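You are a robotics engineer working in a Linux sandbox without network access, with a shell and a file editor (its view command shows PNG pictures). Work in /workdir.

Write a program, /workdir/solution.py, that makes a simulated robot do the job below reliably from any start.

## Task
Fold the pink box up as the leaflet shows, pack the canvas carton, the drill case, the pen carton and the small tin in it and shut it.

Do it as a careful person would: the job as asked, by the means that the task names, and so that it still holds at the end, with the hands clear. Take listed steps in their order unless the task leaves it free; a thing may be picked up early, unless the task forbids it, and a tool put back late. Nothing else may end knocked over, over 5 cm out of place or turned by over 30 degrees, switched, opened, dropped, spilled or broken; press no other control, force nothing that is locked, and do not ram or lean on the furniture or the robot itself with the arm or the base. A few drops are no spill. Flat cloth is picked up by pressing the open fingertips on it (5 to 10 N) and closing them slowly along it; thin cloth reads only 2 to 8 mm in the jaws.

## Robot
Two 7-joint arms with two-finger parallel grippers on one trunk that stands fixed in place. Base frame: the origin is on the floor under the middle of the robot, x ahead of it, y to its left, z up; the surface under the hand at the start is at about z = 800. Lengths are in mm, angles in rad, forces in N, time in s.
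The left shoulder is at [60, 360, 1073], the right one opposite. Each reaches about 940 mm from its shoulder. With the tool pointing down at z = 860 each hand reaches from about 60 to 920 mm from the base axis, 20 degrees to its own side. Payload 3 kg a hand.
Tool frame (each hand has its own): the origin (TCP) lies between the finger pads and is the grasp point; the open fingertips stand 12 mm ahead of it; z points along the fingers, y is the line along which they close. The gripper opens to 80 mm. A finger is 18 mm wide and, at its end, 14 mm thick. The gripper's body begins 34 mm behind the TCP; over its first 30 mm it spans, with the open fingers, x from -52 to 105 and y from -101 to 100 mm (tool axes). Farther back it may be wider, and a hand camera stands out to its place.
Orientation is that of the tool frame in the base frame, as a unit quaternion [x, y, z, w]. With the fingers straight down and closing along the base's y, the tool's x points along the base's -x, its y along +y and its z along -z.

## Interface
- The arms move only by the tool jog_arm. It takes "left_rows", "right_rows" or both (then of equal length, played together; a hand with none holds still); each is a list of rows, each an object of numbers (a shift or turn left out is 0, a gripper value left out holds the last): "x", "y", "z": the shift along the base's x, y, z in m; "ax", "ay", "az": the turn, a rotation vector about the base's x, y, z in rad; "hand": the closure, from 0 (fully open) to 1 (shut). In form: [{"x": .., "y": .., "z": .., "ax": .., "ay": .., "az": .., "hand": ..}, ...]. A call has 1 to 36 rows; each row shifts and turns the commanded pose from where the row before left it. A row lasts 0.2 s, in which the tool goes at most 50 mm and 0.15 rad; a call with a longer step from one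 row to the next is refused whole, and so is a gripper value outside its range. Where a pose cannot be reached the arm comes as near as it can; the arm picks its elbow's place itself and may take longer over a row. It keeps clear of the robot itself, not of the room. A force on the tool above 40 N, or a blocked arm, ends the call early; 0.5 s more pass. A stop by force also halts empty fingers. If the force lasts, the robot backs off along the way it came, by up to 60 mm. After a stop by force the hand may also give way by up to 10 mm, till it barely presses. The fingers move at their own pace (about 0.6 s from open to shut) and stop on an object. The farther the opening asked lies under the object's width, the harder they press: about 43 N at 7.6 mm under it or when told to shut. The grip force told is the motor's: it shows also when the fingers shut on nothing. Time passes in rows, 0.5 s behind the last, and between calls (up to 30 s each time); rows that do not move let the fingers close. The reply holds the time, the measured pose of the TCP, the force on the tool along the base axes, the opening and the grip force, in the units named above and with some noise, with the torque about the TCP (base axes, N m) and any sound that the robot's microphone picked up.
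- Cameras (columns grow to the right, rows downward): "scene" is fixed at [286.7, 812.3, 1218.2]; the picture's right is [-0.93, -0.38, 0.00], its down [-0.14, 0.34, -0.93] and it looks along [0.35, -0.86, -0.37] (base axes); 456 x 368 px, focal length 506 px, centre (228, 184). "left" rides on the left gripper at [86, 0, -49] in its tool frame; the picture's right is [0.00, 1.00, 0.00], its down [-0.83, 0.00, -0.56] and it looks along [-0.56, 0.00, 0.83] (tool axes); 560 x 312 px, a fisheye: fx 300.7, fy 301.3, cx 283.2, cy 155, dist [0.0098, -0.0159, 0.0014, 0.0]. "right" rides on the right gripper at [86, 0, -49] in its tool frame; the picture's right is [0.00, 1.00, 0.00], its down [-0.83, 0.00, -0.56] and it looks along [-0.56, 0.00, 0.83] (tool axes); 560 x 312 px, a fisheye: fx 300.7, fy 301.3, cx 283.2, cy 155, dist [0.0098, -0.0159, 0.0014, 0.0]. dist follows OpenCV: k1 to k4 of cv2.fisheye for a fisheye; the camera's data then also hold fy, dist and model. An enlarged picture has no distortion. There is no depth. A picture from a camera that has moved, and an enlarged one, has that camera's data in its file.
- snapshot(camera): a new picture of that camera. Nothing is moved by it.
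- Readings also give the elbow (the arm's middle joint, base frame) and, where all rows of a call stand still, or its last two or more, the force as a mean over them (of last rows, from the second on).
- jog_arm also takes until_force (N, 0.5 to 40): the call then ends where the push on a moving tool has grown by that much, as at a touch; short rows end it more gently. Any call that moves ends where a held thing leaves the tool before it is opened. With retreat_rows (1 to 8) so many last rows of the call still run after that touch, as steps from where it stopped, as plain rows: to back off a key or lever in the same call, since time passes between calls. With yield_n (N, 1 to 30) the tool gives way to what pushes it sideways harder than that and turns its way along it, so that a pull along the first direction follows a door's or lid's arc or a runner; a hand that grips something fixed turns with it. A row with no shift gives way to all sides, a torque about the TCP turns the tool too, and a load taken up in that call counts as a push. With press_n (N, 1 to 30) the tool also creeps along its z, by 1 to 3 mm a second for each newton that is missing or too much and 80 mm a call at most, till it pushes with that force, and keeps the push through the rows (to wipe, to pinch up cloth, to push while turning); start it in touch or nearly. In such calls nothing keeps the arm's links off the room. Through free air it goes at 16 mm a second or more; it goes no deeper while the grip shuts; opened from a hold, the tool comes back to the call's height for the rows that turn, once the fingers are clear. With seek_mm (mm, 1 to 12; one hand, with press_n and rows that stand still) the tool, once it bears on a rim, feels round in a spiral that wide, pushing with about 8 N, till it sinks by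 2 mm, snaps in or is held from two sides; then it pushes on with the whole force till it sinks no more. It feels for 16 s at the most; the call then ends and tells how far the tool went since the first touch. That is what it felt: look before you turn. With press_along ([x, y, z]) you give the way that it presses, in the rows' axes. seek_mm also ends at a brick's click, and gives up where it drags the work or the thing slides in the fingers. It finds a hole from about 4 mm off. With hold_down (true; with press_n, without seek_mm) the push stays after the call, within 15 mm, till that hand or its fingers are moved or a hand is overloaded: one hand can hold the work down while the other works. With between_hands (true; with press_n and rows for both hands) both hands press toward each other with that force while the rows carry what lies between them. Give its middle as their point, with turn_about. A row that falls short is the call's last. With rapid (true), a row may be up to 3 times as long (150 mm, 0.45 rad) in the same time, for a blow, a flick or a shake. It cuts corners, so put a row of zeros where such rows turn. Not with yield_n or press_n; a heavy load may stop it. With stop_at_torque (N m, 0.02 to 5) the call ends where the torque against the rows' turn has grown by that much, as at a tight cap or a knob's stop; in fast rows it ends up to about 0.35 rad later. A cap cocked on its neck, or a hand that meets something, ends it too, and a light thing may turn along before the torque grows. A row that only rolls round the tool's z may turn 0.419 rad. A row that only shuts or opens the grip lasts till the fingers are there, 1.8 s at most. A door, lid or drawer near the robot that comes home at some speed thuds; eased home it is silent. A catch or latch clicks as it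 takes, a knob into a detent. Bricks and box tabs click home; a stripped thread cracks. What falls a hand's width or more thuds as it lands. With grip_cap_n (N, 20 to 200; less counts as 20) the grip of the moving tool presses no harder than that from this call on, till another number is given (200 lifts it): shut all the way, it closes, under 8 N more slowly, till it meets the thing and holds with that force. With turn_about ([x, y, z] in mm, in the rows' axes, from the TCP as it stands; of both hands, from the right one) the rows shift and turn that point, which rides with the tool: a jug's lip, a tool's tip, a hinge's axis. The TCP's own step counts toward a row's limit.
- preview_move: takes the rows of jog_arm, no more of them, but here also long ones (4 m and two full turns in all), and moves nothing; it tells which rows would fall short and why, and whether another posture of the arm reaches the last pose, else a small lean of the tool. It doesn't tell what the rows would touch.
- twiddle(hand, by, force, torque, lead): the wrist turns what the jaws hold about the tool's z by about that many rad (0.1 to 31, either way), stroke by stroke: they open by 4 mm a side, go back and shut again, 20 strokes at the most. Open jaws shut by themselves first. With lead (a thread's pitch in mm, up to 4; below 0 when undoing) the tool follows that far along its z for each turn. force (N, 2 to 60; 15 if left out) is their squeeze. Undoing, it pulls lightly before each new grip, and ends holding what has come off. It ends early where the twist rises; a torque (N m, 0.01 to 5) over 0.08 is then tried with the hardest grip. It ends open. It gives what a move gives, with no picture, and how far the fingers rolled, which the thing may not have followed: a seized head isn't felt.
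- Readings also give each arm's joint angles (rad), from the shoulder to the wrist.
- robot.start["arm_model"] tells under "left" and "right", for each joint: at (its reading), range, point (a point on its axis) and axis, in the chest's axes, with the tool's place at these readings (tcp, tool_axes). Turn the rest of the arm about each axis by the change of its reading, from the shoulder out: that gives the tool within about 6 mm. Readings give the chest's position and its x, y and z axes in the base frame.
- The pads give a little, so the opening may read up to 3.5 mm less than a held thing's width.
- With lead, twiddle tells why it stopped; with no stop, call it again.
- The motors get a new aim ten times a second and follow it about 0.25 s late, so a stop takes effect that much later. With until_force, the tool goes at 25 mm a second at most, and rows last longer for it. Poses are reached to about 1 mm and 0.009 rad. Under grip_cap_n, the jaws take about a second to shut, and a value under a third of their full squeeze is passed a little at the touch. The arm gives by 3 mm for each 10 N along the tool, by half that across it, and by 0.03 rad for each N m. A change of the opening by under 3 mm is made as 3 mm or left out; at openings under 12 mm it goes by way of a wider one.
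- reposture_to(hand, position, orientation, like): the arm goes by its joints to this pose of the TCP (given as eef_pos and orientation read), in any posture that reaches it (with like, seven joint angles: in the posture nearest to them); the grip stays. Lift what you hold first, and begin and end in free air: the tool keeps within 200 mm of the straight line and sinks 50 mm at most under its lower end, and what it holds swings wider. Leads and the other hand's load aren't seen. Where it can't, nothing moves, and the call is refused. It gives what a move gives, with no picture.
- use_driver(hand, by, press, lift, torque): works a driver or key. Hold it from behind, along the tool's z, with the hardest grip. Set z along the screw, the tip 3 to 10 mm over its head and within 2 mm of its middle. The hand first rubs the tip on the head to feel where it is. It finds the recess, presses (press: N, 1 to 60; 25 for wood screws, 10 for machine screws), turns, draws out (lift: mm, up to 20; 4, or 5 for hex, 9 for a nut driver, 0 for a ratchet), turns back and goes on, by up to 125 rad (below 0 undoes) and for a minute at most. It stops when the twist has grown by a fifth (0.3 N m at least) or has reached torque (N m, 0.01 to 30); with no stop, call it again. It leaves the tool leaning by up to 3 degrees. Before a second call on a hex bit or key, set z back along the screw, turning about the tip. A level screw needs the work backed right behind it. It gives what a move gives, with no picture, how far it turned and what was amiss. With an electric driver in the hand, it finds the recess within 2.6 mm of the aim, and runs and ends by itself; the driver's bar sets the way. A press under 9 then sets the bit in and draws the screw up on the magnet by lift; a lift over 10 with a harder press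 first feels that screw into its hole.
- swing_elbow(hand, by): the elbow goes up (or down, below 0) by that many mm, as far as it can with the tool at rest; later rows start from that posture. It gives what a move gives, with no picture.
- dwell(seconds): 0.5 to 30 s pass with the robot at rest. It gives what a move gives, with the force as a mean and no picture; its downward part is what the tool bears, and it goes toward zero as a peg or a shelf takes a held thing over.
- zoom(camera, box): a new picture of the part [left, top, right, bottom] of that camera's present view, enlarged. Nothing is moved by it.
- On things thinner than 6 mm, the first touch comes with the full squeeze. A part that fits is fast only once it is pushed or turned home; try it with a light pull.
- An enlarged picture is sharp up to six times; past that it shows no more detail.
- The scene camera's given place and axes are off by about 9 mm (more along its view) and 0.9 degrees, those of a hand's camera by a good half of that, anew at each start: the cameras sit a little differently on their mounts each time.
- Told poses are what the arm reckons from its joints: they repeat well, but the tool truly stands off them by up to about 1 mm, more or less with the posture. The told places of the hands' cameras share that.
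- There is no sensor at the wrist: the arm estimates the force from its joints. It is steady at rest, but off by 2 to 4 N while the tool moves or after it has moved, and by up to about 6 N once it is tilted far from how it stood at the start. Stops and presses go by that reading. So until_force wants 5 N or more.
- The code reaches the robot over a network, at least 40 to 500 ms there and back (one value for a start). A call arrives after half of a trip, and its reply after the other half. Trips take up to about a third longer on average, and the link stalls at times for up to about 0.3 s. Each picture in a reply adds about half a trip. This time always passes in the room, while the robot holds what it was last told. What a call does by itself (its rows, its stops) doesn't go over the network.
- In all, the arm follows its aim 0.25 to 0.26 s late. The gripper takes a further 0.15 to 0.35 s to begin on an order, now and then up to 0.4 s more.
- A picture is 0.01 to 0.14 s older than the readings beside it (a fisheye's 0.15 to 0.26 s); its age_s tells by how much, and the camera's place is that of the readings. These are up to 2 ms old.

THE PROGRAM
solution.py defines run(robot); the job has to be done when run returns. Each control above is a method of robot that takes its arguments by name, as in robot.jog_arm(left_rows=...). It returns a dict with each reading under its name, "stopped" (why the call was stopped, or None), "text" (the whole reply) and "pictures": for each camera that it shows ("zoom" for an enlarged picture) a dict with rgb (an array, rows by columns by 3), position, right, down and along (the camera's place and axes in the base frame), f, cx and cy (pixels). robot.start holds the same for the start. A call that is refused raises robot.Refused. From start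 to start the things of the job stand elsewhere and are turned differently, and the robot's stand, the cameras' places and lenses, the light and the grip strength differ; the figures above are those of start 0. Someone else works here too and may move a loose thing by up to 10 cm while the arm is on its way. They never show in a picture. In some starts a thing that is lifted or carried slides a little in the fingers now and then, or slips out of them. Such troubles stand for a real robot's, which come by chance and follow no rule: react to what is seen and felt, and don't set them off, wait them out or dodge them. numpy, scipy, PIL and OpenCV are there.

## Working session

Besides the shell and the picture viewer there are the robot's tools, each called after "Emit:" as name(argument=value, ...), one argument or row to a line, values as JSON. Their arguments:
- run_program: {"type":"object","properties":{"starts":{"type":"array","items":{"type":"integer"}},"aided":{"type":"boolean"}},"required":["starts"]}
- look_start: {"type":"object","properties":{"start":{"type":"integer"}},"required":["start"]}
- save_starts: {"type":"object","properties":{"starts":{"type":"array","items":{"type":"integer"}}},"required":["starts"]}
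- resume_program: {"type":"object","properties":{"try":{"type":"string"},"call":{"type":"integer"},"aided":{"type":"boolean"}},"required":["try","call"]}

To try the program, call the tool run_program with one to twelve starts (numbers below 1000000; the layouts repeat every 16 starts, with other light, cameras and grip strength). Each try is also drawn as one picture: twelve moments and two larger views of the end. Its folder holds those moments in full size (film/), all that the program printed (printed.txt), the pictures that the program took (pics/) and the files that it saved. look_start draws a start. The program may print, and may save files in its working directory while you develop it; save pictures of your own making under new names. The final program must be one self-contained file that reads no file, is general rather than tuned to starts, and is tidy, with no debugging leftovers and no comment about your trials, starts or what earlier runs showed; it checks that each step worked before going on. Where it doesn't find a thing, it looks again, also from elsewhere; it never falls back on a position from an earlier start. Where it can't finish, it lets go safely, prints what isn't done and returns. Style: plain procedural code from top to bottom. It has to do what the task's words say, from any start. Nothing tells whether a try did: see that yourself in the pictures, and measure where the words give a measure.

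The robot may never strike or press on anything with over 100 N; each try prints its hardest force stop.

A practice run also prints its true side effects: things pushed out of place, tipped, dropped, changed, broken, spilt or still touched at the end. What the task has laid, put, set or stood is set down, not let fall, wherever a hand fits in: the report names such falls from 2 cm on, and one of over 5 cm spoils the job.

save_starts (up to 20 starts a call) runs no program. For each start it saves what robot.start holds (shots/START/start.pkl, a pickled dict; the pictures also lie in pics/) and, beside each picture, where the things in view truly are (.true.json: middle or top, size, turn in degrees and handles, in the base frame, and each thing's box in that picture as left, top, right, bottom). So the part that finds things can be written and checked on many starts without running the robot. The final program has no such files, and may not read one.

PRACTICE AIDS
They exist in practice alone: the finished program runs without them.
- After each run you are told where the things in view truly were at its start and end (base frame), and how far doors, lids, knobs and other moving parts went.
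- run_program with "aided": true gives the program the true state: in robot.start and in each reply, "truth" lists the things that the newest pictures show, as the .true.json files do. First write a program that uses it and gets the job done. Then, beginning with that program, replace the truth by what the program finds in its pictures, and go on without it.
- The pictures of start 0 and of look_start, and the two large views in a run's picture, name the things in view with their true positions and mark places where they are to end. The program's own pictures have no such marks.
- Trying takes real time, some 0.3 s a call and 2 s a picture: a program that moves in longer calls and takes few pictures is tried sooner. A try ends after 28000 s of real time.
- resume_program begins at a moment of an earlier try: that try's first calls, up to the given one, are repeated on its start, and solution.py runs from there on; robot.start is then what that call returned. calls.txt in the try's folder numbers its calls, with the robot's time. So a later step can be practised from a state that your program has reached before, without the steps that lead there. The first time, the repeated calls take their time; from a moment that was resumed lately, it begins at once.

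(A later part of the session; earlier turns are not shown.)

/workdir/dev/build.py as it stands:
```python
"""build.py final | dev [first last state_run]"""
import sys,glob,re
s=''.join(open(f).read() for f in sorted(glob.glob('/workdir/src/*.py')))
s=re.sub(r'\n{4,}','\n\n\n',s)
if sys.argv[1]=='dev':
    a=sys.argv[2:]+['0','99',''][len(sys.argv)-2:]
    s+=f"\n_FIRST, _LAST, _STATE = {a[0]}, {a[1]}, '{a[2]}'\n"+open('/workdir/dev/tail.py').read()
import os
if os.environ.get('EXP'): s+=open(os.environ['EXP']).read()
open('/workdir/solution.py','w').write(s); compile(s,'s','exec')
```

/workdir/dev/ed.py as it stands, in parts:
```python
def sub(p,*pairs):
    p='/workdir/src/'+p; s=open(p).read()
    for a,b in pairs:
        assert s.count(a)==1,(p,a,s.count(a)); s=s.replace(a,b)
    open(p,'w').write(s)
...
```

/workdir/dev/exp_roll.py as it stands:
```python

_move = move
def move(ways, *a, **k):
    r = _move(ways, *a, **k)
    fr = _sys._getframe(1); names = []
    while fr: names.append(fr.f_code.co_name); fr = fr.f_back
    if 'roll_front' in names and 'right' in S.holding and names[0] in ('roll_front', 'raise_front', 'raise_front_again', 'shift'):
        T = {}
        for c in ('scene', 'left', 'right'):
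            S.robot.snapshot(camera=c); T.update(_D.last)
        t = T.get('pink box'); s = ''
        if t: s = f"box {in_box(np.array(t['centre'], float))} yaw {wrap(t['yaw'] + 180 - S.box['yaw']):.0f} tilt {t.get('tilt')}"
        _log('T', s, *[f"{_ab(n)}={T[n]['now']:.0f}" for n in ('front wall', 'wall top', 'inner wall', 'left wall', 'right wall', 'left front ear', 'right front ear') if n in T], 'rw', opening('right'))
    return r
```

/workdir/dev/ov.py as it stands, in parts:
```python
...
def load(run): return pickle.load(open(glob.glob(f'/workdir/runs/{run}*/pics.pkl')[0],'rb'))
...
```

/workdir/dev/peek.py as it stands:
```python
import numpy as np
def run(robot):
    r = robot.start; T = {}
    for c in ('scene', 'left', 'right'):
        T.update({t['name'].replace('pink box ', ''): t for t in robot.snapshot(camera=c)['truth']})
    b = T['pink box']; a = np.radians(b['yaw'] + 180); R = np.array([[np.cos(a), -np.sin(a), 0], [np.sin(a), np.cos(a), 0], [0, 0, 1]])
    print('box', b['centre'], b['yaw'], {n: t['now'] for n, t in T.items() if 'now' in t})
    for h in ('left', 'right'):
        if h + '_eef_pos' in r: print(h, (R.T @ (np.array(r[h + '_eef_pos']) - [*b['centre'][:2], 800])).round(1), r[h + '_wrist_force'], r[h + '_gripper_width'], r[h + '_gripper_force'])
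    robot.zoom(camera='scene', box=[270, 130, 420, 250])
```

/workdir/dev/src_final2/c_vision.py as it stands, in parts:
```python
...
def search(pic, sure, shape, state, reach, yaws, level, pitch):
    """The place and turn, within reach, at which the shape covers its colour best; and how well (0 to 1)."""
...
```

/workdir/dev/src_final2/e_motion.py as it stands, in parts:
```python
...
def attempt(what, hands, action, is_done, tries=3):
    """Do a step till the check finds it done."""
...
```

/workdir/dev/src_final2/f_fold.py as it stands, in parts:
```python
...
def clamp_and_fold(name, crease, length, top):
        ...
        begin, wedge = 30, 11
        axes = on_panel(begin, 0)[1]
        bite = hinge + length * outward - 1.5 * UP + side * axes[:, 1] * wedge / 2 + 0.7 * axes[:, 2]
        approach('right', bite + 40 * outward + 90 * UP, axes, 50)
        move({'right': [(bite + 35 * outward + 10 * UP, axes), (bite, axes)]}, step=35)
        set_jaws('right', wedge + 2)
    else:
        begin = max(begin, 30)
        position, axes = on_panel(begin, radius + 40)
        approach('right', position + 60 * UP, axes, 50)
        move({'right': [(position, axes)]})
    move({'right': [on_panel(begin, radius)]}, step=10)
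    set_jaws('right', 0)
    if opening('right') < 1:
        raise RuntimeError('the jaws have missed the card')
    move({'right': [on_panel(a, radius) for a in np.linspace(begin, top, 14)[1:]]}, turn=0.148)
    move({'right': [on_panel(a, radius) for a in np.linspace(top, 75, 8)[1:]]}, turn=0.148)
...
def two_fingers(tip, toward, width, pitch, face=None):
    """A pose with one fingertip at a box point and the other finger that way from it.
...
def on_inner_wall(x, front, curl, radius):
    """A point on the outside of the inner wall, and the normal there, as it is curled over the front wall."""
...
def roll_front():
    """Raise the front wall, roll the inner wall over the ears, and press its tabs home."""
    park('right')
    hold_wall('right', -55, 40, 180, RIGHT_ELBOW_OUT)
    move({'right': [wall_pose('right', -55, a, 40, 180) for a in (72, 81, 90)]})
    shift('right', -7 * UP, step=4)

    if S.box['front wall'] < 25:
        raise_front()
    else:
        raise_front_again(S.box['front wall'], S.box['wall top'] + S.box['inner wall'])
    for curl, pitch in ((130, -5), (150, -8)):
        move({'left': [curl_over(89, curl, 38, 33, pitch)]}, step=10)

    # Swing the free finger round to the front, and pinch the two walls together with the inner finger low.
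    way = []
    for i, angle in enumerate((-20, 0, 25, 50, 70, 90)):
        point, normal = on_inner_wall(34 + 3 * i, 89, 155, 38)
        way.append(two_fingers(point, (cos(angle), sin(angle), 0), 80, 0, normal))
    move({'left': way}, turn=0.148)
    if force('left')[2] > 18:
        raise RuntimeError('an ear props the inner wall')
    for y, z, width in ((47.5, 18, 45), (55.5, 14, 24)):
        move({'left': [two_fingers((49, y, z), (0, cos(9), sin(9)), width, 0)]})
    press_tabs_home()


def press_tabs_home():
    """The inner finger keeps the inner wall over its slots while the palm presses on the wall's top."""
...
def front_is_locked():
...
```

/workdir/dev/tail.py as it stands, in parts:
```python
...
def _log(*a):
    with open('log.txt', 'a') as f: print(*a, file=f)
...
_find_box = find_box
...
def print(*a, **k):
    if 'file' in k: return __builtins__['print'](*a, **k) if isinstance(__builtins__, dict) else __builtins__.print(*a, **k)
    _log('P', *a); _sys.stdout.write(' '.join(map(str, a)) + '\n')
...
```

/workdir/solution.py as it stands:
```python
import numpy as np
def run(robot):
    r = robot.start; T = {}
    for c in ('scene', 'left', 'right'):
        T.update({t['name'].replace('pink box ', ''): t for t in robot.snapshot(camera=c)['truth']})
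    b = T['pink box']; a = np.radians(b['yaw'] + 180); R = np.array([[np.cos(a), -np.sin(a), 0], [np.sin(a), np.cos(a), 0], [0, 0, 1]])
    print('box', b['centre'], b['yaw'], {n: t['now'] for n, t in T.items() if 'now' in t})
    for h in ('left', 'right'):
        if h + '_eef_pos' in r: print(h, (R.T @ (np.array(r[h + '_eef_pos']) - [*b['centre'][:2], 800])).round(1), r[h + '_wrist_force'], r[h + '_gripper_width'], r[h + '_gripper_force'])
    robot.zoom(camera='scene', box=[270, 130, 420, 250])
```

Emit:
resume_program(
  try="066_start110",
  call=171,
  aided=true,
)

```text
start 110: the program ran to its end; ended at 282 s after 4 calls; force stops 0; side effects: kit box inner is still touched; kit box right side is still touched; kit box left side is still touched; picture: runs/068_start110/film.png
truly, at the start (base frame, mm): pink box middle [692.0, -353.0, 801.0], turned 160.0 degrees; canvas carton middle [629.0, 250.0, 810.0], turned 89.0 degrees; pink box inside top [692.0, -355.0, 803.0], turned 160.0 degrees; drill case middle [542.0, 27.0, 810.0], turned -104.0 degrees; pen carton middle [657.0, -50.0, 809.0], turned -88.0 degrees; small tin middle [545.0, 156.0, 809.0], turned -130.0 degrees; pink box right side middle [581.0, -314.0, 801.0], turned to 0.0 degrees (shut 90.0, open 0.0); pink box right back ear middle [543.0, -420.0, 801.0], turned to 0.0 degrees (shut 90.0, open 0.0); pink box right front ear middle [619.0, -208.0, 801.0], turned to -0.0 degrees (shut 90.0, open 0.0); leaflet middle [794.0, 136.0, 933.0], turned -91.0 degrees; pink box right lid wing middle [515.0, -529.0, 801.0], turned to 0.0 degrees (shut 90.0, open 0.0); pink box back wall middle [654.0, -460.0, 801.0], turned to -0.0 degrees (shut 90.0, open 0.0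); pink box front wall middle [730.0, -247.0, 801.0], turned to -0.0 degrees (shut 90.0, open 0.0); pink box lid middle [618.0, -562.0, 801.0], turned to 0.0 degrees (shut 90.0, open 0.0); pink box wall top middle [740.0, -219.0, 801.0], turned to -0.0 degrees (shut 90.0, open 0.0); pink box inner wall middle [750.0, -191.0, 801.0], turned to -0.0 degrees (shut 90.0, open 0.0)
truly, at the end (base frame, mm): pink box middle [521.0, -279.0, 801.0], turned -120.0 degrees; canvas carton middle [629.0, 250.0, 810.0], turned 89.0 degrees; pink box inside top [522.0, -280.0, 803.0], turned -120.0 degrees; drill case middle [542.0, 27.0, 810.0], turned -104.0 degrees; pen carton middle [657.0, -50.0, 809.0], turned -88.0 degrees; small tin middle [545.0, 156.0, 809.0], turned -130.0 degrees; pink box right back ear middle [563.0, -375.0, 828.0], turned to 88.6 degrees (shut 90.0, open 0.0); pink box right side middle [475.0, -358.0, 828.0], turned to 90.6 degrees (shut 90.0, open 0.0); pink box left side middle [566.0, -201.0, 828.0], turned to 91.5 degrees (shut 90.0, open 0.0); pink box inner wall middle [467.0, -248.0, 834.0], turned to 39.1 degrees (shut 90.0, open 0.0); pink box wall top middle [449.0, -238.0, 854.0], turned to 98.8 degrees (shut 90.0, open 0.0); pink box front wall middle [446.0, -236.0, 828.0], turned to 90.5 degrees (shut 90.0, open 0.0); pink box back wall middle [619.0, -336.0, 802.0], turned to -0.0 degrees (shut 90.0, open 0.0); pink box left back ear middle [626.0, -269.0, 827.0], turned to 85.1 degrees (shut 90.0, open 0.0); pink box right lid wing middle [662.0, -485.0, 802.0], turned to 0.8 degrees (shut 90.0, open 0.0); pink box lid middle [712.0, -390.0, 802.0], turned to -0.0 degrees (shut 90.0, open 0.0)
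truly, parts that move: pink box right side turns from 90 (shut) to 0 (open) degrees: 0 at the start, 0 to 128.9 on the way, 90.6 at the end; pink box right back ear turns from 90 (shut) to 0 (open) degrees: 0 at the start, 0 to 171.8 on the way, 88.6 at the end; pink box right front ear turns from 90 (shut) to 0 (open) degrees: -0 at the start, -0 to 171.9 on the way, 90 at the end; pink box right lid wing turns from 90 (shut) to 0 (open) degrees: 0 at the start, 0 to 0.8 on the way, 0.8 at the end; pink box back wall turns from 90 (shut) to 0 (open) degrees: -0 at the start, -2.2 to 0.7 on the way, -0 at the end; pink box front wall turns from 90 (shut) to 0 (open) degrees: -0 at the start, -0.4 to 90.5 on the way, 90.5 at the end; pink box lid turns from 90 (shut) to 0 (open) degrees: 0 at the start, -0.6 to 0 on the way, -0 at the end; pink box wall top turns from 90 (shut) to 0 (open) degrees: -0 at the start, -0.1 to 98.8 on the way, 98.8 at the end
box [521.0, -279.0, 801.0] -120.0 {'right back ear': 88.6, 'left front ear': 90.0, 'right side': 90.6, 'left side': 91.5, 'inner wall': 39.1, 'wall top': 98.8, 'front wall': 90.5, 'back wall': 0.0, 'left back ear': 85.1, 'right front ear': 90.0, 'right lid wing': 0.8, 'lid': -0.0}
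left [66.7 45.7 51.4] [4.0, 4.7, 10.2] 57.5 2.5
right [-91.6 -54.8  39.5] [2.7, -3.1, 17.4] 3.1 22.9
```

Emit:
resume_program(
  try="066_start110",
  call=174,
  aided=true,
)

```text
start 110: the program ran to its end; ended at 289 s after 4 calls; force stops 0; side effects: kit box front is still touched; kit box right side is still touched; kit box inner is still touched; picture: runs/069_start110/film.png
truly, at the start (base frame, mm): pink box middle [692.0, -353.0, 801.0], turned 160.0 degrees; canvas carton middle [629.0, 250.0, 810.0], turned 89.0 degrees; pink box inside top [692.0, -355.0, 803.0], turned 160.0 degrees; drill case middle [542.0, 27.0, 810.0], turned -104.0 degrees; pen carton middle [657.0, -50.0, 809.0], turned -88.0 degrees; small tin middle [545.0, 156.0, 809.0], turned -130.0 degrees; pink box right side middle [581.0, -314.0, 801.0], turned to 0.0 degrees (shut 90.0, open 0.0); pink box right back ear middle [543.0, -420.0, 801.0], turned to 0.0 degrees (shut 90.0, open 0.0); pink box right front ear middle [619.0, -208.0, 801.0], turned to -0.0 degrees (shut 90.0, open 0.0); leaflet middle [794.0, 136.0, 933.0], turned -91.0 degrees; pink box right lid wing middle [515.0, -529.0, 801.0], turned to 0.0 degrees (shut 90.0, open 0.0); pink box back wall middle [654.0, -460.0, 801.0], turned to -0.0 degrees (shut 90.0, open 0.0); pink box front wall middle [730.0, -247.0, 801.0], turned to -0.0 degrees (shut 90.0, open 0.0); pink box lid middle [618.0, -562.0, 801.0], turned to 0.0 degrees (shut 90.0, open 0.0); pink box wall top middle [740.0, -219.0, 801.0], turned to -0.0 degrees (shut 90.0, open 0.0); pink box inner wall middle [750.0, -191.0, 801.0], turned to -0.0 degrees (shut 90.0, open 0.0)
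truly, at the end (base frame, mm): pink box middle [521.0, -278.0, 801.0], turned -120.0 degrees; canvas carton middle [629.0, 250.0, 810.0], turned 89.0 degrees; pink box inside top [523.0, -279.0, 803.0], turned -120.0 degrees; drill case middle [542.0, 27.0, 810.0], turned -104.0 degrees; small tin middle [545.0, 156.0, 809.0], turned -130.0 degrees; pink box left front ear middle [481.0, -180.0, 831.0], turned to 88.6 degrees (shut 90.0, open 0.0); pink box right back ear middle [562.0, -374.0, 828.0], turned to 88.6 degrees (shut 90.0, open 0.0); pink box front wall middle [441.0, -231.0, 827.0], turned to 75.8 degrees (shut 90.0, open 0.0); pink box right side middle [475.0, -357.0, 828.0], turned to 89.8 degrees (shut 90.0, open 0.0); pink box inner wall middle [462.0, -243.0, 858.0], turned to 41.6 degrees (shut 90.0, open 0.0); pink box wall top middle [437.0, -229.0, 855.0], turned to 61.5 degrees (shut 90.0, open 0.0); pink box left side middle [569.0, -196.0, 828.0], turned to 84.3 degrees (shut 90.0, open 0.0); pink box right front ear middle [417.0, -290.0, 828.0], turned to 88.8 degrees (shut 90.0, open 0.0); pink box back wall middle [619.0, -335.0, 801.0], turned to 0.0 degrees (shut 90.0, open 0.0); pink box left back ear middle [628.0, -265.0, 831.0], turned to 85.0 degrees (shut 90.0, open 0.0); pink box right lid wing middle [661.0, -484.0, 802.0], turned to 0.8 degrees (shut 90.0, open 0.0)
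truly, parts that move: pink box right side turns from 90 (shut) to 0 (open) degrees: 0 at the start, 0 to 90.6 on the way, 89.8 at the end; pink box right back ear turns from 90 (shut) to 0 (open) degrees: 0 at the start, 0 to 88.6 on the way, 88.6 at the end; pink box right front ear turns from 90 (shut) to 0 (open) degrees: -0 at the start, -0 to 90 on the way, 88.8 at the end; pink box right lid wing turns from 90 (shut) to 0 (open) degrees: 0 at the start, 0 to 0.8 on the way, 0.8 at the end; pink box back wall turns from 90 (shut) to 0 (open) degrees: -0 at the start, -0 to -0 on the way, 0 at the end; pink box front wall turns from 90 (shut) to 0 (open) degrees: -0 at the start, -0 to 90.5 on the way, 75.8 at the end; pink box lid turns from 90 (shut) to 0 (open) degrees: 0 at the start, 0 to 0 on the way, 0 at the end; pink box wall top turns from 90 (shut) to 0 (open) degrees: -0 at the start, -0 to 98.8 on the way, 61.5 at the end
box [521.0, -278.0, 801.0] -120.0 {'left front ear': 88.6, 'right back ear': 88.6, 'front wall': 75.9, 'right side': 89.8, 'inner wall': 41.5, 'wall top': 61.5, 'left side': 84.3, 'right front ear': 88.8, 'back wall': 0.0, 'left back ear': 85.0, 'right lid wing': 0.8}
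left [48.8 77.7 31.5] [-4.4, 7.6, 9.1] 42.5 23.2
right [-91.6 -54.4  39.3] [0.9, -0.4, 16.7] 3.1 22.9
```

Emit:
resume_program(
  try="066_start110",
  call=172,
  aided=true,
)

```text
start 110: the program ran to its end; ended at 286 s after 4 calls; force stops 0; side effects: kit box inner is still touched; kit box right side is still touched; picture: runs/070_start110/film.png
truly, at the start (base frame, mm): pink box middle [692.0, -353.0, 801.0], turned 160.0 degrees; canvas carton middle [629.0, 250.0, 810.0], turned 89.0 degrees; pink box inside top [692.0, -355.0, 803.0], turned 160.0 degrees; drill case middle [542.0, 27.0, 810.0], turned -104.0 degrees; pen carton middle [657.0, -50.0, 809.0], turned -88.0 degrees; small tin middle [545.0, 156.0, 809.0], turned -130.0 degrees; pink box right side middle [581.0, -314.0, 801.0], turned to 0.0 degrees (shut 90.0, open 0.0); pink box right back ear middle [543.0, -420.0, 801.0], turned to 0.0 degrees (shut 90.0, open 0.0); pink box right front ear middle [619.0, -208.0, 801.0], turned to -0.0 degrees (shut 90.0, open 0.0); leaflet middle [794.0, 136.0, 933.0], turned -91.0 degrees; pink box right lid wing middle [515.0, -529.0, 801.0], turned to 0.0 degrees (shut 90.0, open 0.0); pink box back wall middle [654.0, -460.0, 801.0], turned to -0.0 degrees (shut 90.0, open 0.0); pink box front wall middle [730.0, -247.0, 801.0], turned to -0.0 degrees (shut 90.0, open 0.0); pink box lid middle [618.0, -562.0, 801.0], turned to 0.0 degrees (shut 90.0, open 0.0); pink box wall top middle [740.0, -219.0, 801.0], turned to -0.0 degrees (shut 90.0, open 0.0); pink box inner wall middle [750.0, -191.0, 801.0], turned to -0.0 degrees (shut 90.0, open 0.0)
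truly, at the end (base frame, mm): pink box middle [517.0, -278.0, 801.0], turned -118.0 degrees; pink box inside top [518.0, -279.0, 803.0], turned -118.0 degrees; drill case middle [542.0, 27.0, 810.0], turned -104.0 degrees; pen carton middle [657.0, -50.0, 809.0], turned -88.0 degrees; pink box right back ear middle [562.0, -372.0, 828.0], turned to 88.6 degrees (shut 90.0, open 0.0); pink box right side middle [474.0, -359.0, 828.0], turned to 90.2 degrees (shut 90.0, open 0.0); pink box wall top middle [443.0, -239.0, 854.0], turned to 97.6 degrees (shut 90.0, open 0.0); pink box front wall middle [440.0, -237.0, 828.0], turned to 89.5 degrees (shut 90.0, open 0.0); pink box inner wall middle [459.0, -247.0, 832.0], turned to 47.0 degrees (shut 90.0, open 0.0); pink box left side middle [560.0, -197.0, 828.0], turned to 90.7 degrees (shut 90.0, open 0.0); pink box back wall middle [617.0, -331.0, 801.0], turned to 0.0 degrees (shut 90.0, open 0.0); pink box left back ear middle [622.0, -264.0, 828.0], turned to 85.1 degrees (shut 90.0, open 0.0); pink box right lid wing middle [664.0, -479.0, 802.0], turned to 0.8 degrees (shut 90.0, open 0.0); pink box lid middle [712.0, -382.0, 802.0], turned to -0.0 degrees (shut 90.0, open 0.0); top sideboard drawer middle [621.0, -400.0, 630.0], slid to 0.0 (shut 0.0, open 308.0); pink box left lid wing middle [766.0, -289.0, 802.0], turned to 0.5 degrees (shut 90.0, open 0.0)
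truly, parts that move: pink box right side turns from 90 (shut) to 0 (open) degrees: 0 at the start, 0 to 90.6 on the way, 90.2 at the end; pink box right back ear turns from 90 (shut) to 0 (open) degrees: 0 at the start, 0 to 88.6 on the way, 88.6 at the end; pink box right front ear turns from 90 (shut) to 0 (open) degrees: -0 at the start, -0 to 90 on the way, 89.6 at the end; pink box right lid wing turns from 90 (shut) to 0 (open) degrees: 0 at the start, 0 to 0.8 on the way, 0.8 at the end; pink box back wall turns from 90 (shut) to 0 (open) degrees: -0 at the start, -0 to -0 on the way, 0 at the end; pink box front wall turns from 90 (shut) to 0 (open) degrees: -0 at the start, -0 to 90.5 on the way, 89.5 at the end; pink box lid turns from 90 (shut) to 0 (open) degrees: 0 at the start, 0 to 0 on the way, -0 at the end; pink box wall top turns from 90 (shut) to 0 (open) degrees: -0 at the start, -0 to 98.8 on the way, 97.6 at the end
box [517.0, -278.0, 801.0] -118.0 {'left front ear': 89.6, 'right back ear': 88.6, 'right side': 90.2, 'wall top': 97.6, 'front wall': 89.6, 'inner wall': 47.0, 'left side': 90.8, 'back wall': 0.0, 'right front ear': 89.6, 'left back ear': 85.1, 'right lid wing': 0.8, 'lid': -0.0, 'top sideboard drawer': 0.0, 'left lid wing': 0.5}
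left [ 53.6 103.9  44.3] [4.1, 0.8, 3.7] 79.9 0.0
right [-91.4 -54.3  39.4] [-1.4, -0.5, 18.3] 3.1 22.9
```

```bash
cd /workdir && for f in runs/05[5-9]*/log.txt runs/06[01]*/log.txt; do echo "$(echo $f | cut -d/ -f2) $(grep -E 'roll_front<|press_tabs' $f | grep ' l \[' | grep -v 'raise_front\|travel' | sed -E 's/ J \[[^]]*\]//g' | head -5 | sed -E 's/.* l (\[[^]]*\]) F (\[[^]]*\]) w (.*)/\1F\2w\3/' | tail -4 | tr -s ' ' | tr '\n' '|')"; done | grep w; python - <<'EOF'
import glob,re
for f in sorted(glob.glob('/workdir/runs/0[56]*/log.txt')):
    L=[l for l in open(f) if 'press_tabs' in l]
    if L: print(f.split('/')[-2], len(L), [(l.split()[1], re.search(r' l (\[[^]]*\])',l).group(1)) for l in L if 'click' in l], end='; ')
EOF
```

```text
055_start0 [103.2 117.1 74. ]F[-3.3 -1.1 -0.8]w79.8|[100. 86.4 74.3]F[-4.4 0.5 0. ]w79.8|[74.6 78.4 75.2]F[-2.2 4. -1.2]w73.9|[74.7 55.8 74.1]F[-2.8 6. -0.4]w74.2|
055_start2 [103.3 116.7 73.5]F[-2.5 -0.3 -3.7]w79.8|[100.1 85.8 73.2]F[-2.2 -0.2 -0.3]w79.8|[76.1 77.7 75.8]F[-0.2 5.8 0.2]w73.9|[75.9 54.9 72.5]F[-3.7 8. 0.4]w74.2|
055_start3 [103.4 116.9 73.6]F[-0.7 -2.8 -6.4]w79.8|[99.8 86. 74.3]F[-2.3 -2. -5.8]w79.8|[76.2 77.4 74.8]F[-2.6 1.6 -3.7]w74.1|[75.8 55.1 72.8]F[-5. 4.8 -3.4]w74.3|
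055_start6 [104.2 116.6 73.5]F[-3.5 1.9 0.3]w79.9|[100.8 85.6 73.5]F[-6. 1. -0.2]w79.9|[77. 77.4 75.4]F[-4.3 8.4 0.7]w74.0|[76.7 55.3 72.7]F[-6. 9.7 1.6]w74.4|
055_start7 [103.6 116.8 74.4]F[-0.9 1.6 0.5]w79.8|[100.6 85.2 74.3]F[ 0.2 -1.3 1.5]w79.8|[76.3 77.8 76.1]F[1.4 5.7 1.2]w74.1|[75.7 54.7 73.7]F[-0.6 7.9 1.4]w74.4|
055_start8 [104.6 116.7 74.4]F[-0.2 1.2 3. ]w79.9|[101.4 86.2 74.4]F[-2.6 0.8 2. ]w79.9|[77.2 77.6 75.8]F[0.5 7.1 4.4]w73.9|[76.8 56.1 73.2]F[-2.1 9.4 3.1]w74.2|
056_start8 [74.6 36.8 60.5]F[1.8 3.3 4.9]w65.8|[73.5 37.1 55.9]F[0.5 4.7 5.2]w62.9|[71.9 36.9 55.7]F[ 0.8 5.6 12.3]w59.4|[69.7 36.6 57.8]F[ 2.9 1.5 16.7]w56.8|
057_start8 [72.8 35. 59.3]F[2.8 3.3 5.8]w68.3|[72.8 35.8 54.6]F[2.6 3.9 6. ]w64.3|[70.7 34.5 55.6]F[-0.9 5.3 13.3]w60.3|[68.4 34.6 58.3]F[ 2.9 2.9 18.1]w57.3|
058_start8 [66. 42.5 53.1]F[ 0. 3.5 14.1]w56.1|[ 48.5 105.9 45.3]F[4.6 0.8 3.8]w80.0|[48.6 74.2 36.5]F[ 2.8 -1.3 5. ]w45.2|[50.5 73.9 31.1]F[-1.6 6.1 6.8]w25.0|
059_start11 [66.6 41.5 51.4]F[ 7.4 3.8 10.1]w56.8|[ 48.1 104.7 46.1]F[5.3 0.5 5.9]w80.1|[47.7 72.4 37.2]F[ 1.8 -0.2 3.6]w45.2|[49.1 71.9 32.8]F[-4.1 7.7 10.9]w26.2|
059_start12 [67.4 40.7 53.3]F[ 3.7 3.3 12.6]w57.2|[ 49.2 104.4 45.7]F[ 2.6 -2.3 2.9]w80.1|[49.2 73.5 36.5]F[0.1 0.6 0.7]w45.0|[50.1 72.1 31.2]F[-2.5 4.9 3.5]w27.3|
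059_start13 [67.4 40.9 51.3]F[3.3 4.3 8.2]w56.8|[ 48.4 104. 46. ]F[3.6 0.2 4.6]w80.0|[48.1 72.2 37.4]F[1.1 1.3 3. ]w45.1|[50.3 72.1 31.1]F[-2.3 8.2 4.1]w25.9|
059_start14 [66.7 41.7 52.4]F[ 1.6 3.9 10.2]w56.8|[ 48.5 105.5 45.6]F[ 3.5 -2.8 2.8]w79.9|[48.1 73.7 36.6]F[0.8 0.7 1.5]w45.2|[50. 72.9 31. ]F[-3.5 7. 3.6]w26.7|
059_start15 [67.3 41.9 48.8]F[4. 2. 8.4]w57.4|[ 49.6 105.8 44.2]F[ 2. -1.4 5.9]w80.0|[49. 73.7 35.2]F[2. 0.1 2.9]w45.1|[50.9 73.1 28.4]F[-1.7 7.1 4.5]w28.3|
059_start8 [66.8 41.2 53.3]F[ 4.3 1.6 12. ]w56.2|[ 48.4 105.3 46.2]F[3.2 0. 7.5]w80.0|[48.5 73.8 37.1]F[0.4 0. 4. ]w45.1|[49.7 73.2 31.1]F[-2. 5. 5.4]w25.9|
061_start17 [66.9 41.9 53. ]F[ 1.2 3. 12.9]w56.3|[ 48.8 105.9 44.9]F[4.2 0.4 6. ]w80.1|[48.4 74.7 35.8]F[0.6 0.1 2.6]w45.1|[50.2 73.3 30.4]F[-3.5 6.7 6.1]w26.9|
061_start18 [66.7 41.6 52.3]F[ 4.7 3.6 10.9]w56.2|[ 48.4 105.3 46.4]F[3. 0.3 5.6]w79.9|[48.4 73.6 37.6]F[ 1.9 -0.9 2.4]w45.2|[50. 73.7 33.8]F[-4.6 9.6 10.2]w26.3|
061_start20 [66.8 42.2 52. ]F[ 2.5 3. 10. ]w55.8|[ 49. 104.8 45.6]F[ 3.9 -1.7 6.2]w80.0|[48.8 73.1 37. ]F[-0.5 1.4 4.6]w45.0|[50.6 71.8 32.6]F[-5.1 8.7 8.4]w26.5|
061_start21 [66.6 41.8 49.2]F[3.7 1.9 5.5]w57.3|[ 48.4 105.3 44.7]F[ 4.8 -0.2 2.6]w79.9|[48.6 73.3 35.8]F[2.8 0.7 2.4]w45.1|[49.7 73.5 31.5]F[-2.8 8.8 7.5]w27.7|
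061_start25 [67.7 41.2 53.6]F[ 3.5 4.3 13.8]w56.6|[ 49.6 105.1 45. ]F[ 5.3 -1. 3.9]w80.0|[49.6 74. 36.8]F[0.3 0. 4.1]w45.2|[50.8 72.2 31. ]F[-1.4 6. 6.9]w27.2|
061_start26 [66.5 41.3 49.2]F[3.7 3.7 5.5]w56.7|[ 48.1 104.9 45.3]F[1.1 1.3 4.5]w79.8|[48.2 73. 35.8]F[ 3.2 -0.7 -0.5]w45.2|[49.7 73.1 30.8]F[-3.8 9. 5.7]w26.8|
050_start1 14 [('179', '[46.8 82.6 23.3]')]; 050_start4 14 [('177', '[48.1 84.  22.7]')]; 050_start5 14 [('201', '[49.4 85.3 22.9]')]; 050_start9 14 [('180', '[47.9 80.5 27.2]')]; 055_start0 14 [('167', '[47.9 84.8 22.4]')]; 055_start2 14 [('180', '[48.7 83.7 23. ]')]; 055_start3 14 [('158', '[49.1 83.6 23.4]')]; 055_start6 14 [('179', '[49.3 84.3 23.7]')]; 055_start7 14 [('166', '[49.3 84.5 22.8]')]; 058_start8 47 [('229', '[49.3 85.7 24.7]')]; 059_start11 14 [('182', '[48.5 82.9 24.8]')]; 059_start12 15 [('182', '[48.9 84.2 24.7]')]; 059_start13 15 [('176', '[49.  83.1 22.9]')]; 059_start14 15 [('183', '[49.  84.1 23.4]')]; 059_start15 14 [('190', '[49.  86.  23.3]')]; 059_start8 14 [('197', '[49.3 84.6 24. ]')]; 061_start17 14 [('183', '[49.  85.3 22.4]')]; 061_start18 15 [('182', '[48.6 85.  24.1]')]; 061_start20 14 [('183', '[49.4 83.2 23.1]')]; 061_start21 14 [('189', '[48.7 85.1 24.7]')]; 061_start25 14 [('189', '[50.4 83.6 25.2]')]; 061_start26 15 [('176', '[48.5 84.1 22. ]')]; 067_start110 26 [('248', '[49.4 83.5 23.2]')]; 
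```

Emit:
resume_program(
  try="066_start110",
  call=173,
  aided=true,
)

```text
start 110: the program ran to its end; ended at 288 s after 4 calls; force stops 0; side effects: kit box front is still touched; kit box right side is still touched; kit box inner is still touched; picture: runs/071_start110/film.png
truly, at the start (base frame, mm): pink box middle [692.0, -353.0, 801.0], turned 160.0 degrees; canvas carton middle [629.0, 250.0, 810.0], turned 89.0 degrees; pink box inside top [692.0, -355.0, 803.0], turned 160.0 degrees; drill case middle [542.0, 27.0, 810.0], turned -104.0 degrees; pen carton middle [657.0, -50.0, 809.0], turned -88.0 degrees; small tin middle [545.0, 156.0, 809.0], turned -130.0 degrees; pink box right side middle [581.0, -314.0, 801.0], turned to 0.0 degrees (shut 90.0, open 0.0); pink box right back ear middle [543.0, -420.0, 801.0], turned to 0.0 degrees (shut 90.0, open 0.0); pink box right front ear middle [619.0, -208.0, 801.0], turned to -0.0 degrees (shut 90.0, open 0.0); leaflet middle [794.0, 136.0, 933.0], turned -91.0 degrees; pink box right lid wing middle [515.0, -529.0, 801.0], turned to 0.0 degrees (shut 90.0, open 0.0); pink box back wall middle [654.0, -460.0, 801.0], turned to -0.0 degrees (shut 90.0, open 0.0); pink box front wall middle [730.0, -247.0, 801.0], turned to -0.0 degrees (shut 90.0, open 0.0); pink box lid middle [618.0, -562.0, 801.0], turned to 0.0 degrees (shut 90.0, open 0.0); pink box wall top middle [740.0, -219.0, 801.0], turned to -0.0 degrees (shut 90.0, open 0.0); pink box inner wall middle [750.0, -191.0, 801.0], turned to -0.0 degrees (shut 90.0, open 0.0)
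truly, at the end (base frame, mm): pink box middle [520.0, -277.0, 801.0], turned -120.0 degrees; canvas carton middle [629.0, 250.0, 810.0], turned 89.0 degrees; pink box inside top [521.0, -278.0, 803.0], turned -120.0 degrees; drill case middle [542.0, 27.0, 810.0], turned -104.0 degrees; small tin middle [545.0, 156.0, 809.0], turned -130.0 degrees; pink box left front ear middle [480.0, -180.0, 831.0], turned to 91.9 degrees (shut 90.0, open 0.0); pink box right back ear middle [562.0, -373.0, 828.0], turned to 88.6 degrees (shut 90.0, open 0.0); pink box front wall middle [439.0, -232.0, 828.0], turned to 77.8 degrees (shut 90.0, open 0.0); pink box inner wall middle [462.0, -245.0, 860.0], turned to 30.0 degrees (shut 90.0, open 0.0); pink box right side middle [475.0, -357.0, 828.0], turned to 89.8 degrees (shut 90.0, open 0.0); pink box wall top middle [437.0, -230.0, 855.0], turned to 66.9 degrees (shut 90.0, open 0.0); pink box left side middle [566.0, -195.0, 828.0], turned to 83.7 degrees (shut 90.0, open 0.0); pink box right front ear middle [416.0, -290.0, 828.0], turned to 88.9 degrees (shut 90.0, open 0.0); pink box back wall middle [618.0, -333.0, 801.0], turned to 0.0 degrees (shut 90.0, open 0.0); pink box left back ear middle [627.0, -263.0, 831.0], turned to 85.0 degrees (shut 90.0, open 0.0); pink box right lid wing middle [662.0, -482.0, 802.0], turned to 0.8 degrees (shut 90.0, open 0.0)
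truly, parts that move: pink box right side turns from 90 (shut) to 0 (open) degrees: 0 at the start, 0 to 90.6 on the way, 89.8 at the end; pink box right back ear turns from 90 (shut) to 0 (open) degrees: 0 at the start, 0 to 88.6 on the way, 88.6 at the end; pink box right front ear turns from 90 (shut) to 0 (open) degrees: -0 at the start, -0 to 90 on the way, 88.9 at the end; pink box right lid wing turns from 90 (shut) to 0 (open) degrees: 0 at the start, 0 to 0.8 on the way, 0.8 at the end; pink box back wall turns from 90 (shut) to 0 (open) degrees: -0 at the start, -0 to -0 on the way, 0 at the end; pink box front wall turns from 90 (shut) to 0 (open) degrees: -0 at the start, -0 to 90.5 on the way, 77.8 at the end; pink box lid turns from 90 (shut) to 0 (open) degrees: 0 at the start, 0 to 0 on the way, 0 at the end; pink box wall top turns from 90 (shut) to 0 (open) degrees: -0 at the start, -0 to 98.8 on the way, 66.9 at the end
box [520.0, -277.0, 801.0] -120.0 {'left front ear': 91.9, 'right back ear': 88.6, 'front wall': 77.8, 'inner wall': 30.0, 'right side': 89.8, 'wall top': 66.9, 'left side': 83.7, 'right front ear': 88.9, 'back wall': 0.0, 'left back ear': 85.0, 'right lid wing': 0.8}
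left [47.2 76.6 34.6] [0.1, 0.3, 1.4] 45.2 0.5
right [-91.6 -55.3  39.3] [-0.2, -0.2, 17.0] 3.1 22.9
```

```bash
cd /workdir; python - <<'EOF'
import sys
sys.path.insert(0,'dev')
from ed import sub
sub('f_fold.py',("""    for y, z, width in ((47.5, 18, 45), (55.5, 14, 24)):
        move({'left': [two_fingers((49, y, z), (0, cos(9), sin(9)), width, 0)]})
    press_tabs_home()
""",'''    pinch_walls()
    press_tabs_home()


def pinch_walls():
    """In short steps, as the jaws lag: the outer finger backs the front wall, then the inner one goes low."""
    for y, z, width, lean in ((60.5, 30, 69, 1), (59, 28, 58, 3), (56.5, 26, 47, 5), (52.5, 22.5, 38, 7),
                              (49, 18, 38, 9), (55.5, 14, 24, 9)):
        move({'left': [two_fingers((49, y, z), (0, cos(lean), sin(lean)), width, 0)]})
'''),("""    # Swing the free finger round to the front, and pinch the two walls together with the inner finger low.
""","""    # Swing the free finger round to the front.
"""))
EOF
cat > dev/exp_110.py <<'EOF'
exec(open('/workdir/dev/exp_roll.py').read().replace("'roll_front' in names and 'right' in S.holding and ", "").replace("'shift')", "'shift', 'pinch_walls')"))
import json as _js
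from PIL import Image as _Im
def _setup(picname, args=None, box=None):
    d = _pk.load(open('/workdir/runs/067_start110/state5.pkl', 'rb')); d.pop('n'); d.pop('reply'); d.pop('aim'); vars(S).update(d)
    p = [p for p in _pk.load(open('/workdir/runs/067_start110/pics.pkl', 'rb')) if p['n'] == 157][0]
    j = _js.load(open(f'/workdir/runs/066_start110/pics/{picname}.json'))
    pic = dict(p['pic'], **{k: np.array(j[k]) for k in ('position', 'right', 'down', 'along')}, rgb=np.array(_Im.open(f'/workdir/runs/066_start110/pics/{picname}.png').convert('RGB')))
    pic['clear'] = pic['clear'].astype(np.float32)
    S.box = _find_box(pic, *p['args'])[0]; _log(S.box)
def _go():
    _setup('183_right'); S.holding = {'right'}
    point, normal = on_inner_wall(49, 89, 155, 38)
    S.aim['left'] = two_fingers(point, (0, 1, 0), 80, 0, normal)[:2]
    pinch_walls(); press_tabs_home(); _log(front_is_locked())
STEPS = [('go', _go)]
EOF
EXP=dev/exp_110.py python dev/build.py dev 5 5
```

```text
(no output)
```

Emit:
resume_program(
  try="066_start110",
  call=172,
  aided=true,
)

```text
start 110: the program ran to its end; ended at 329 s after 52 calls; force stops 0; side effects: none; picture: runs/072_start110/film.png
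truly, at the start (base frame, mm): pink box middle [692.0, -353.0, 801.0], turned 160.0 degrees; canvas carton middle [629.0, 250.0, 810.0], turned 89.0 degrees; pink box inside top [692.0, -355.0, 803.0], turned 160.0 degrees; drill case middle [542.0, 27.0, 810.0], turned -104.0 degrees; pen carton middle [657.0, -50.0, 809.0], turned -88.0 degrees; small tin middle [545.0, 156.0, 809.0], turned -130.0 degrees; pink box right side middle [581.0, -314.0, 801.0], turned to 0.0 degrees (shut 90.0, open 0.0); pink box right back ear middle [543.0, -420.0, 801.0], turned to 0.0 degrees (shut 90.0, open 0.0); pink box right front ear middle [619.0, -208.0, 801.0], turned to -0.0 degrees (shut 90.0, open 0.0); leaflet middle [794.0, 136.0, 933.0], turned -91.0 degrees; pink box right lid wing middle [515.0, -529.0, 801.0], turned to 0.0 degrees (shut 90.0, open 0.0); pink box back wall middle [654.0, -460.0, 801.0], turned to -0.0 degrees (shut 90.0, open 0.0); pink box front wall middle [730.0, -247.0, 801.0], turned to -0.0 degrees (shut 90.0, open 0.0); pink box lid middle [618.0, -562.0, 801.0], turned to 0.0 degrees (shut 90.0, open 0.0); pink box wall top middle [740.0, -219.0, 801.0], turned to -0.0 degrees (shut 90.0, open 0.0); pink box inner wall middle [750.0, -191.0, 801.0], turned to -0.0 degrees (shut 90.0, open 0.0)
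truly, at the end (base frame, mm): pink box middle [520.0, -277.0, 802.0], turned -120.0 degrees; canvas carton middle [629.0, 250.0, 810.0], turned 89.0 degrees; pink box inside top [522.0, -278.0, 803.0], turned -120.0 degrees; drill case middle [542.0, 27.0, 810.0], turned -104.0 degrees; pen carton middle [657.0, -50.0, 809.0], turned -88.0 degrees; small tin middle [545.0, 156.0, 809.0], turned -130.0 degrees; pink box wall top middle [448.0, -235.0, 855.0], turned to 89.4 degrees (shut 90.0, open 0.0); pink box right side middle [474.0, -357.0, 828.0], turned to 89.7 degrees (shut 90.0, open 0.0); pink box right back ear middle [562.0, -373.0, 828.0], turned to 88.6 degrees (shut 90.0, open 0.0); pink box inner wall middle [451.0, -237.0, 828.0], turned to 89.9 degrees (shut 90.0, open 0.0); pink box front wall middle [445.0, -234.0, 828.0], turned to 89.5 degrees (shut 90.0, open 0.0); pink box left back ear middle [626.0, -266.0, 828.0], turned to 85.0 degrees (shut 90.0, open 0.0); pink box left side middle [566.0, -198.0, 828.0], turned to 89.2 degrees (shut 90.0, open 0.0); pink box back wall middle [618.0, -334.0, 801.0], turned to -0.0 degrees (shut 90.0, open 0.0); pink box lid middle [712.0, -388.0, 801.0], turned to 0.0 degrees (shut 90.0, open 0.0); pink box right lid wing middle [661.0, -483.0, 802.0], turned to 0.8 degrees (shut 90.0, open 0.0)
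truly, parts that move: pink box right side turns from 90 (shut) to 0 (open) degrees: 0 at the start, 0 to 90.6 on the way, 89.7 at the end; pink box right back ear turns from 90 (shut) to 0 (open) degrees: 0 at the start, 0 to 88.6 on the way, 88.6 at the end; pink box right front ear turns from 90 (shut) to 0 (open) degrees: -0 at the start, -0 to 90 on the way, 89.6 at the end; pink box right lid wing turns from 90 (shut) to 0 (open) degrees: 0 at the start, 0 to 0.8 on the way, 0.8 at the end; pink box back wall turns from 90 (shut) to 0 (open) degrees: -0 at the start, -0 to -0 on the way, -0 at the end; pink box front wall turns from 90 (shut) to 0 (open) degrees: -0 at the start, -0 to 90.5 on the way, 89.5 at the end; pink box lid turns from 90 (shut) to 0 (open) degrees: 0 at the start, 0 to 0 on the way, 0 at the end; pink box wall top turns from 90 (shut) to 0 (open) degrees: -0 at the start, -0 to 98.8 on the way, 89.4 at the end
The box is folded, packed and shut.
```

```bash
cd /workdir && sed -E 's/ J \[[^]]*\]//g; s/<_go//' runs/072_start110/log.txt | cut -c1-150 | tail -n +2
```

```text
# 1 pinch_walls  l [ 48.3 102.   45.5] F [ 2.  -0.6  3.2] w 69.4
T box [-2.1  2.8  1.5] yaw 2 tilt 0 FW=89 wt=97 iw=47 lw=90 rw=90 lfe=90 rfe=90 rw 3.1
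# 5 pinch_walls  l [48.8 94.5 44.5] F [0.5 0.8 3.8] w 58.8
T box [-2.1  2.8  1.5] yaw 2 tilt 0 FW=89 wt=97 iw=47 lw=90 rw=90 rw 3.1
# 9 pinch_walls  l [49.1 86.8 41.9] F [1.6 2.2 2.1] w 47.3
T box [-2.1  2.8  1.5] yaw 2 tilt 0 FW=88 wt=96 iw=48 lw=90 rw=90 rw 3.1
# 13 pinch_walls  l [49.4 78.5 39. ] F [1.6 1.4 3.3] w 38.8
T box [-2.1  2.8  1.5] yaw 2 tilt 0 FW=88 wt=96 iw=47 lw=90 rw=90 rw 3.1
# 17 pinch_walls  l [49.2 74.5 35.3] F [1.9 1.1 3.6] w 38.4
T box [-1.7  2.   1.5] yaw 2 tilt 0 FW=88 wt=96 iw=48 lw=90 rw=90 rw 3.1
# 21 pinch_walls  l [49.3 74.6 30.4] F [-1.7  4.6  5.1] w 27.5
T box [-0.2 -0.6  1.5] yaw -0 tilt 0 FW=90 wt=96 iw=62 lw=90 rw=90 rw 3.1
# 25 press_tabs_home  l [49.1 80.1 31.1] F [-2.   1.9 10.3] w 17.3
# 26 press_tabs_home  l [49.2 80.9 30.8] F [-2.4  2.3  9.6] w 16.0
# 27 press_tabs_home  l [49.4 84.2 29.9] F [ 1.9 -0.2  4.9] w 9.2
# 28 press_tabs_home  l [49.2 85.  29.6] F [ 4.4 -2.7  4.4] w 10.2
! 29 press_tabs_home  l [49.5 84.1 28.9] F [1.3 1.6 3.7] w 9.5 heard: click, click
# 30 press_tabs_home  l [49.2 84.9 27.4] F [1.1 0.4 1.3] w 13.6
# 31 press_tabs_home  l [48.6 87.8 27.8] F [ 3.5 -2.9 -1. ] w 14.6
# 32 press_tabs_home  l [49.6 87.5 24.5] F [1.5 0.3 2.2] w 13.9
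# 33 press_tabs_home  l [49.3 87.1 23.4] F [-0.8  1.9  9.6] w 13.6
# 34 press_tabs_home  l [49.4 86.4 22.9] F [-0.8  3.7 14.9] w 13.6
# 35 press_tabs_home  l [49.7 86.  22.2] F [-1.7  6.4 20.2] w 13.3
# 36 press_tabs_home  l [49.5 86.  22.5] F [-0.9  1.2 -0.3] w 40.5
# 37 press_tabs_home  l [49.8 89.1 67.2] F [ 2.9  2.5 -1.2] w 40.5
T box [0.2 0.7 1.5] yaw -0 tilt 0 FW=90 wt=89 iw=90 lw=89 rw=90 rw 3.1
# 41 press_tabs_home  l [139.7  89.1 126.8] F [-0.1  0.6 -0.4] w 40.5
T box [ 0.7 -0.2  2.5] yaw -0 tilt 0 FW=90 wt=89 iw=90 lw=89 rw=90 lfe=90 rw 3.1
# 45 park<front_is_locked  l [139.6  88.9 200. ] F [0.8 2.9 0.7] w 40.5
# 46 travel<park  l [572.6 466.2 299.4] F [-1.3  2.8  1. ] w 79.9
# 47 take_posture<park  l [572.9 466.6 298.5] F [0.  0.1 3. ] w 79.9
# 48 release_wall<front_is_locked  r [-91.6 -54.8  39. ] F [-0.8  0.1  1.7] w 39.8
# 49 release_wall<front_is_locked  r [-91.6 -53.4 123.8] F [0.2 0.7 1.1] w 39.8
# 50 travel<look_at  r [-30.4  -6.8 303.7] F [0.5 0.2 0.7] w 79.9
# 51 travel<look_at  r [-29.5  -7.5 309.4] F [ 0.2  1.4 -0.1] w 79.9
@ 52 r box 522.9,-278.1,60.0 cov 0.94 err 2.9,-1.1,-0.0 FW=88(90) iw=90(90) lw=91(89) rw=90(90)
True
P The box is folded, packed and shut.
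== end call 52
```

```bash
cd /workdir && cat > dev/exp_110b.py <<'EOF'
exec(open('/workdir/dev/exp_110.py').read())
def _go():
    _setup('183_right'); S.holding = set()
    front_is_locked()
    attempt('roll the front wall', ['left'], roll_front, front_is_locked, 1)
STEPS = [('go', _go)]
EOF
EXP=dev/exp_110b.py python dev/build.py dev 5 5
```

```text
(no output)
```

Emit:
resume_program(
  try="066_start110",
  call=228,
  aided=true,
)

```text
start 110: the program ran to its end; ended at 418 s after 59 calls; force stops 0; side effects: none; picture: runs/073_start110/film.png
truly, at the start (base frame, mm): pink box middle [692.0, -353.0, 801.0], turned 160.0 degrees; canvas carton middle [629.0, 250.0, 810.0], turned 89.0 degrees; pink box inside top [692.0, -355.0, 803.0], turned 160.0 degrees; drill case middle [542.0, 27.0, 810.0], turned -104.0 degrees; pen carton middle [657.0, -50.0, 809.0], turned -88.0 degrees; small tin middle [545.0, 156.0, 809.0], turned -130.0 degrees; pink box right side middle [581.0, -314.0, 801.0], turned to 0.0 degrees (shut 90.0, open 0.0); pink box right back ear middle [543.0, -420.0, 801.0], turned to 0.0 degrees (shut 90.0, open 0.0); pink box right front ear middle [619.0, -208.0, 801.0], turned to -0.0 degrees (shut 90.0, open 0.0); leaflet middle [794.0, 136.0, 933.0], turned -91.0 degrees; pink box right lid wing middle [515.0, -529.0, 801.0], turned to 0.0 degrees (shut 90.0, open 0.0); pink box back wall middle [654.0, -460.0, 801.0], turned to -0.0 degrees (shut 90.0, open 0.0); pink box front wall middle [730.0, -247.0, 801.0], turned to -0.0 degrees (shut 90.0, open 0.0); pink box lid middle [618.0, -562.0, 801.0], turned to 0.0 degrees (shut 90.0, open 0.0); pink box wall top middle [740.0, -219.0, 801.0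], turned to -0.0 degrees (shut 90.0, open 0.0); pink box inner wall middle [750.0, -191.0, 801.0], turned to -0.0 degrees (shut 90.0, open 0.0)
truly, at the end (base frame, mm): pink box middle [520.0, -269.0, 802.0], turned -119.0 degrees; canvas carton middle [629.0, 250.0, 810.0], turned 89.0 degrees; pink box inside top [522.0, -270.0, 803.0], turned -119.0 degrees; drill case middle [542.0, 27.0, 810.0], turned -104.0 degrees; pen carton middle [657.0, -50.0, 809.0], turned -88.0 degrees; small tin middle [545.0, 156.0, 809.0], turned -130.0 degrees; pink box right back ear middle [556.0, -376.0, 838.0], turned to 88.5 degrees (shut 90.0, open 0.0); pink box right side middle [470.0, -359.0, 826.0], turned to 64.8 degrees (shut 90.0, open 0.0); pink box right front ear middle [410.0, -295.0, 838.0], turned to 88.7 degrees (shut 90.0, open 0.0); pink box right lid wing middle [664.0, -472.0, 802.0], turned to 1.3 degrees (shut 90.0, open 0.0); pink box inner wall middle [436.0, -222.0, 861.0], turned to 48.9 degrees (shut 90.0, open 0.0); pink box back wall middle [619.0, -324.0, 802.0], turned to -0.0 degrees (shut 90.0, open 0.0); pink box wall top middle [416.0, -211.0, 846.0], turned to 52.3 degrees (shut 90.0, open 0.0); pink box front wall middle [430.0, -219.0, 822.0], turned to 50.3 degrees (shut 90.0, open 0.0); pink box left back ear middle [631.0, -246.0, 837.0], turned to 84.9 degrees (shut 90.0, open 0.0); pink box lid middle [713.0, -377.0, 801.0], turned to 0.0 degrees (shut 90.0, open 0.0)
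truly, parts that move: pink box right side turns from 90 (shut) to 0 (open) degrees: 0 at the start, 0 to 92.1 on the way, 64.8 at the end; pink box right back ear turns from 90 (shut) to 0 (open) degrees: 0 at the start, 0 to 88.6 on the way, 88.5 at the end; pink box right front ear turns from 90 (shut) to 0 (open) degrees: -0 at the start, -0 to 126.3 on the way, 88.7 at the end; pink box right lid wing turns from 90 (shut) to 0 (open) degrees: 0 at the start, 0 to 1.4 on the way, 1.3 at the end; pink box back wall turns from 90 (shut) to 0 (open) degrees: -0 at the start, -0.1 to 6.7 on the way, -0 at the end; pink box front wall turns from 90 (shut) to 0 (open) degrees: -0 at the start, -0 to 90.5 on the way, 50.3 at the end; pink box lid turns from 90 (shut) to 0 (open) degrees: 0 at the start, 0 to 1.5 on the way, 0 at the end; pink box wall top turns from 90 (shut) to 0 (open) degrees: -0 at the start, -0 to 98.8 on the way, 52.3 at the end
roll the front wall: an ear props the inner wall
Stopped: could not roll the front wall.  Not done: go.
```

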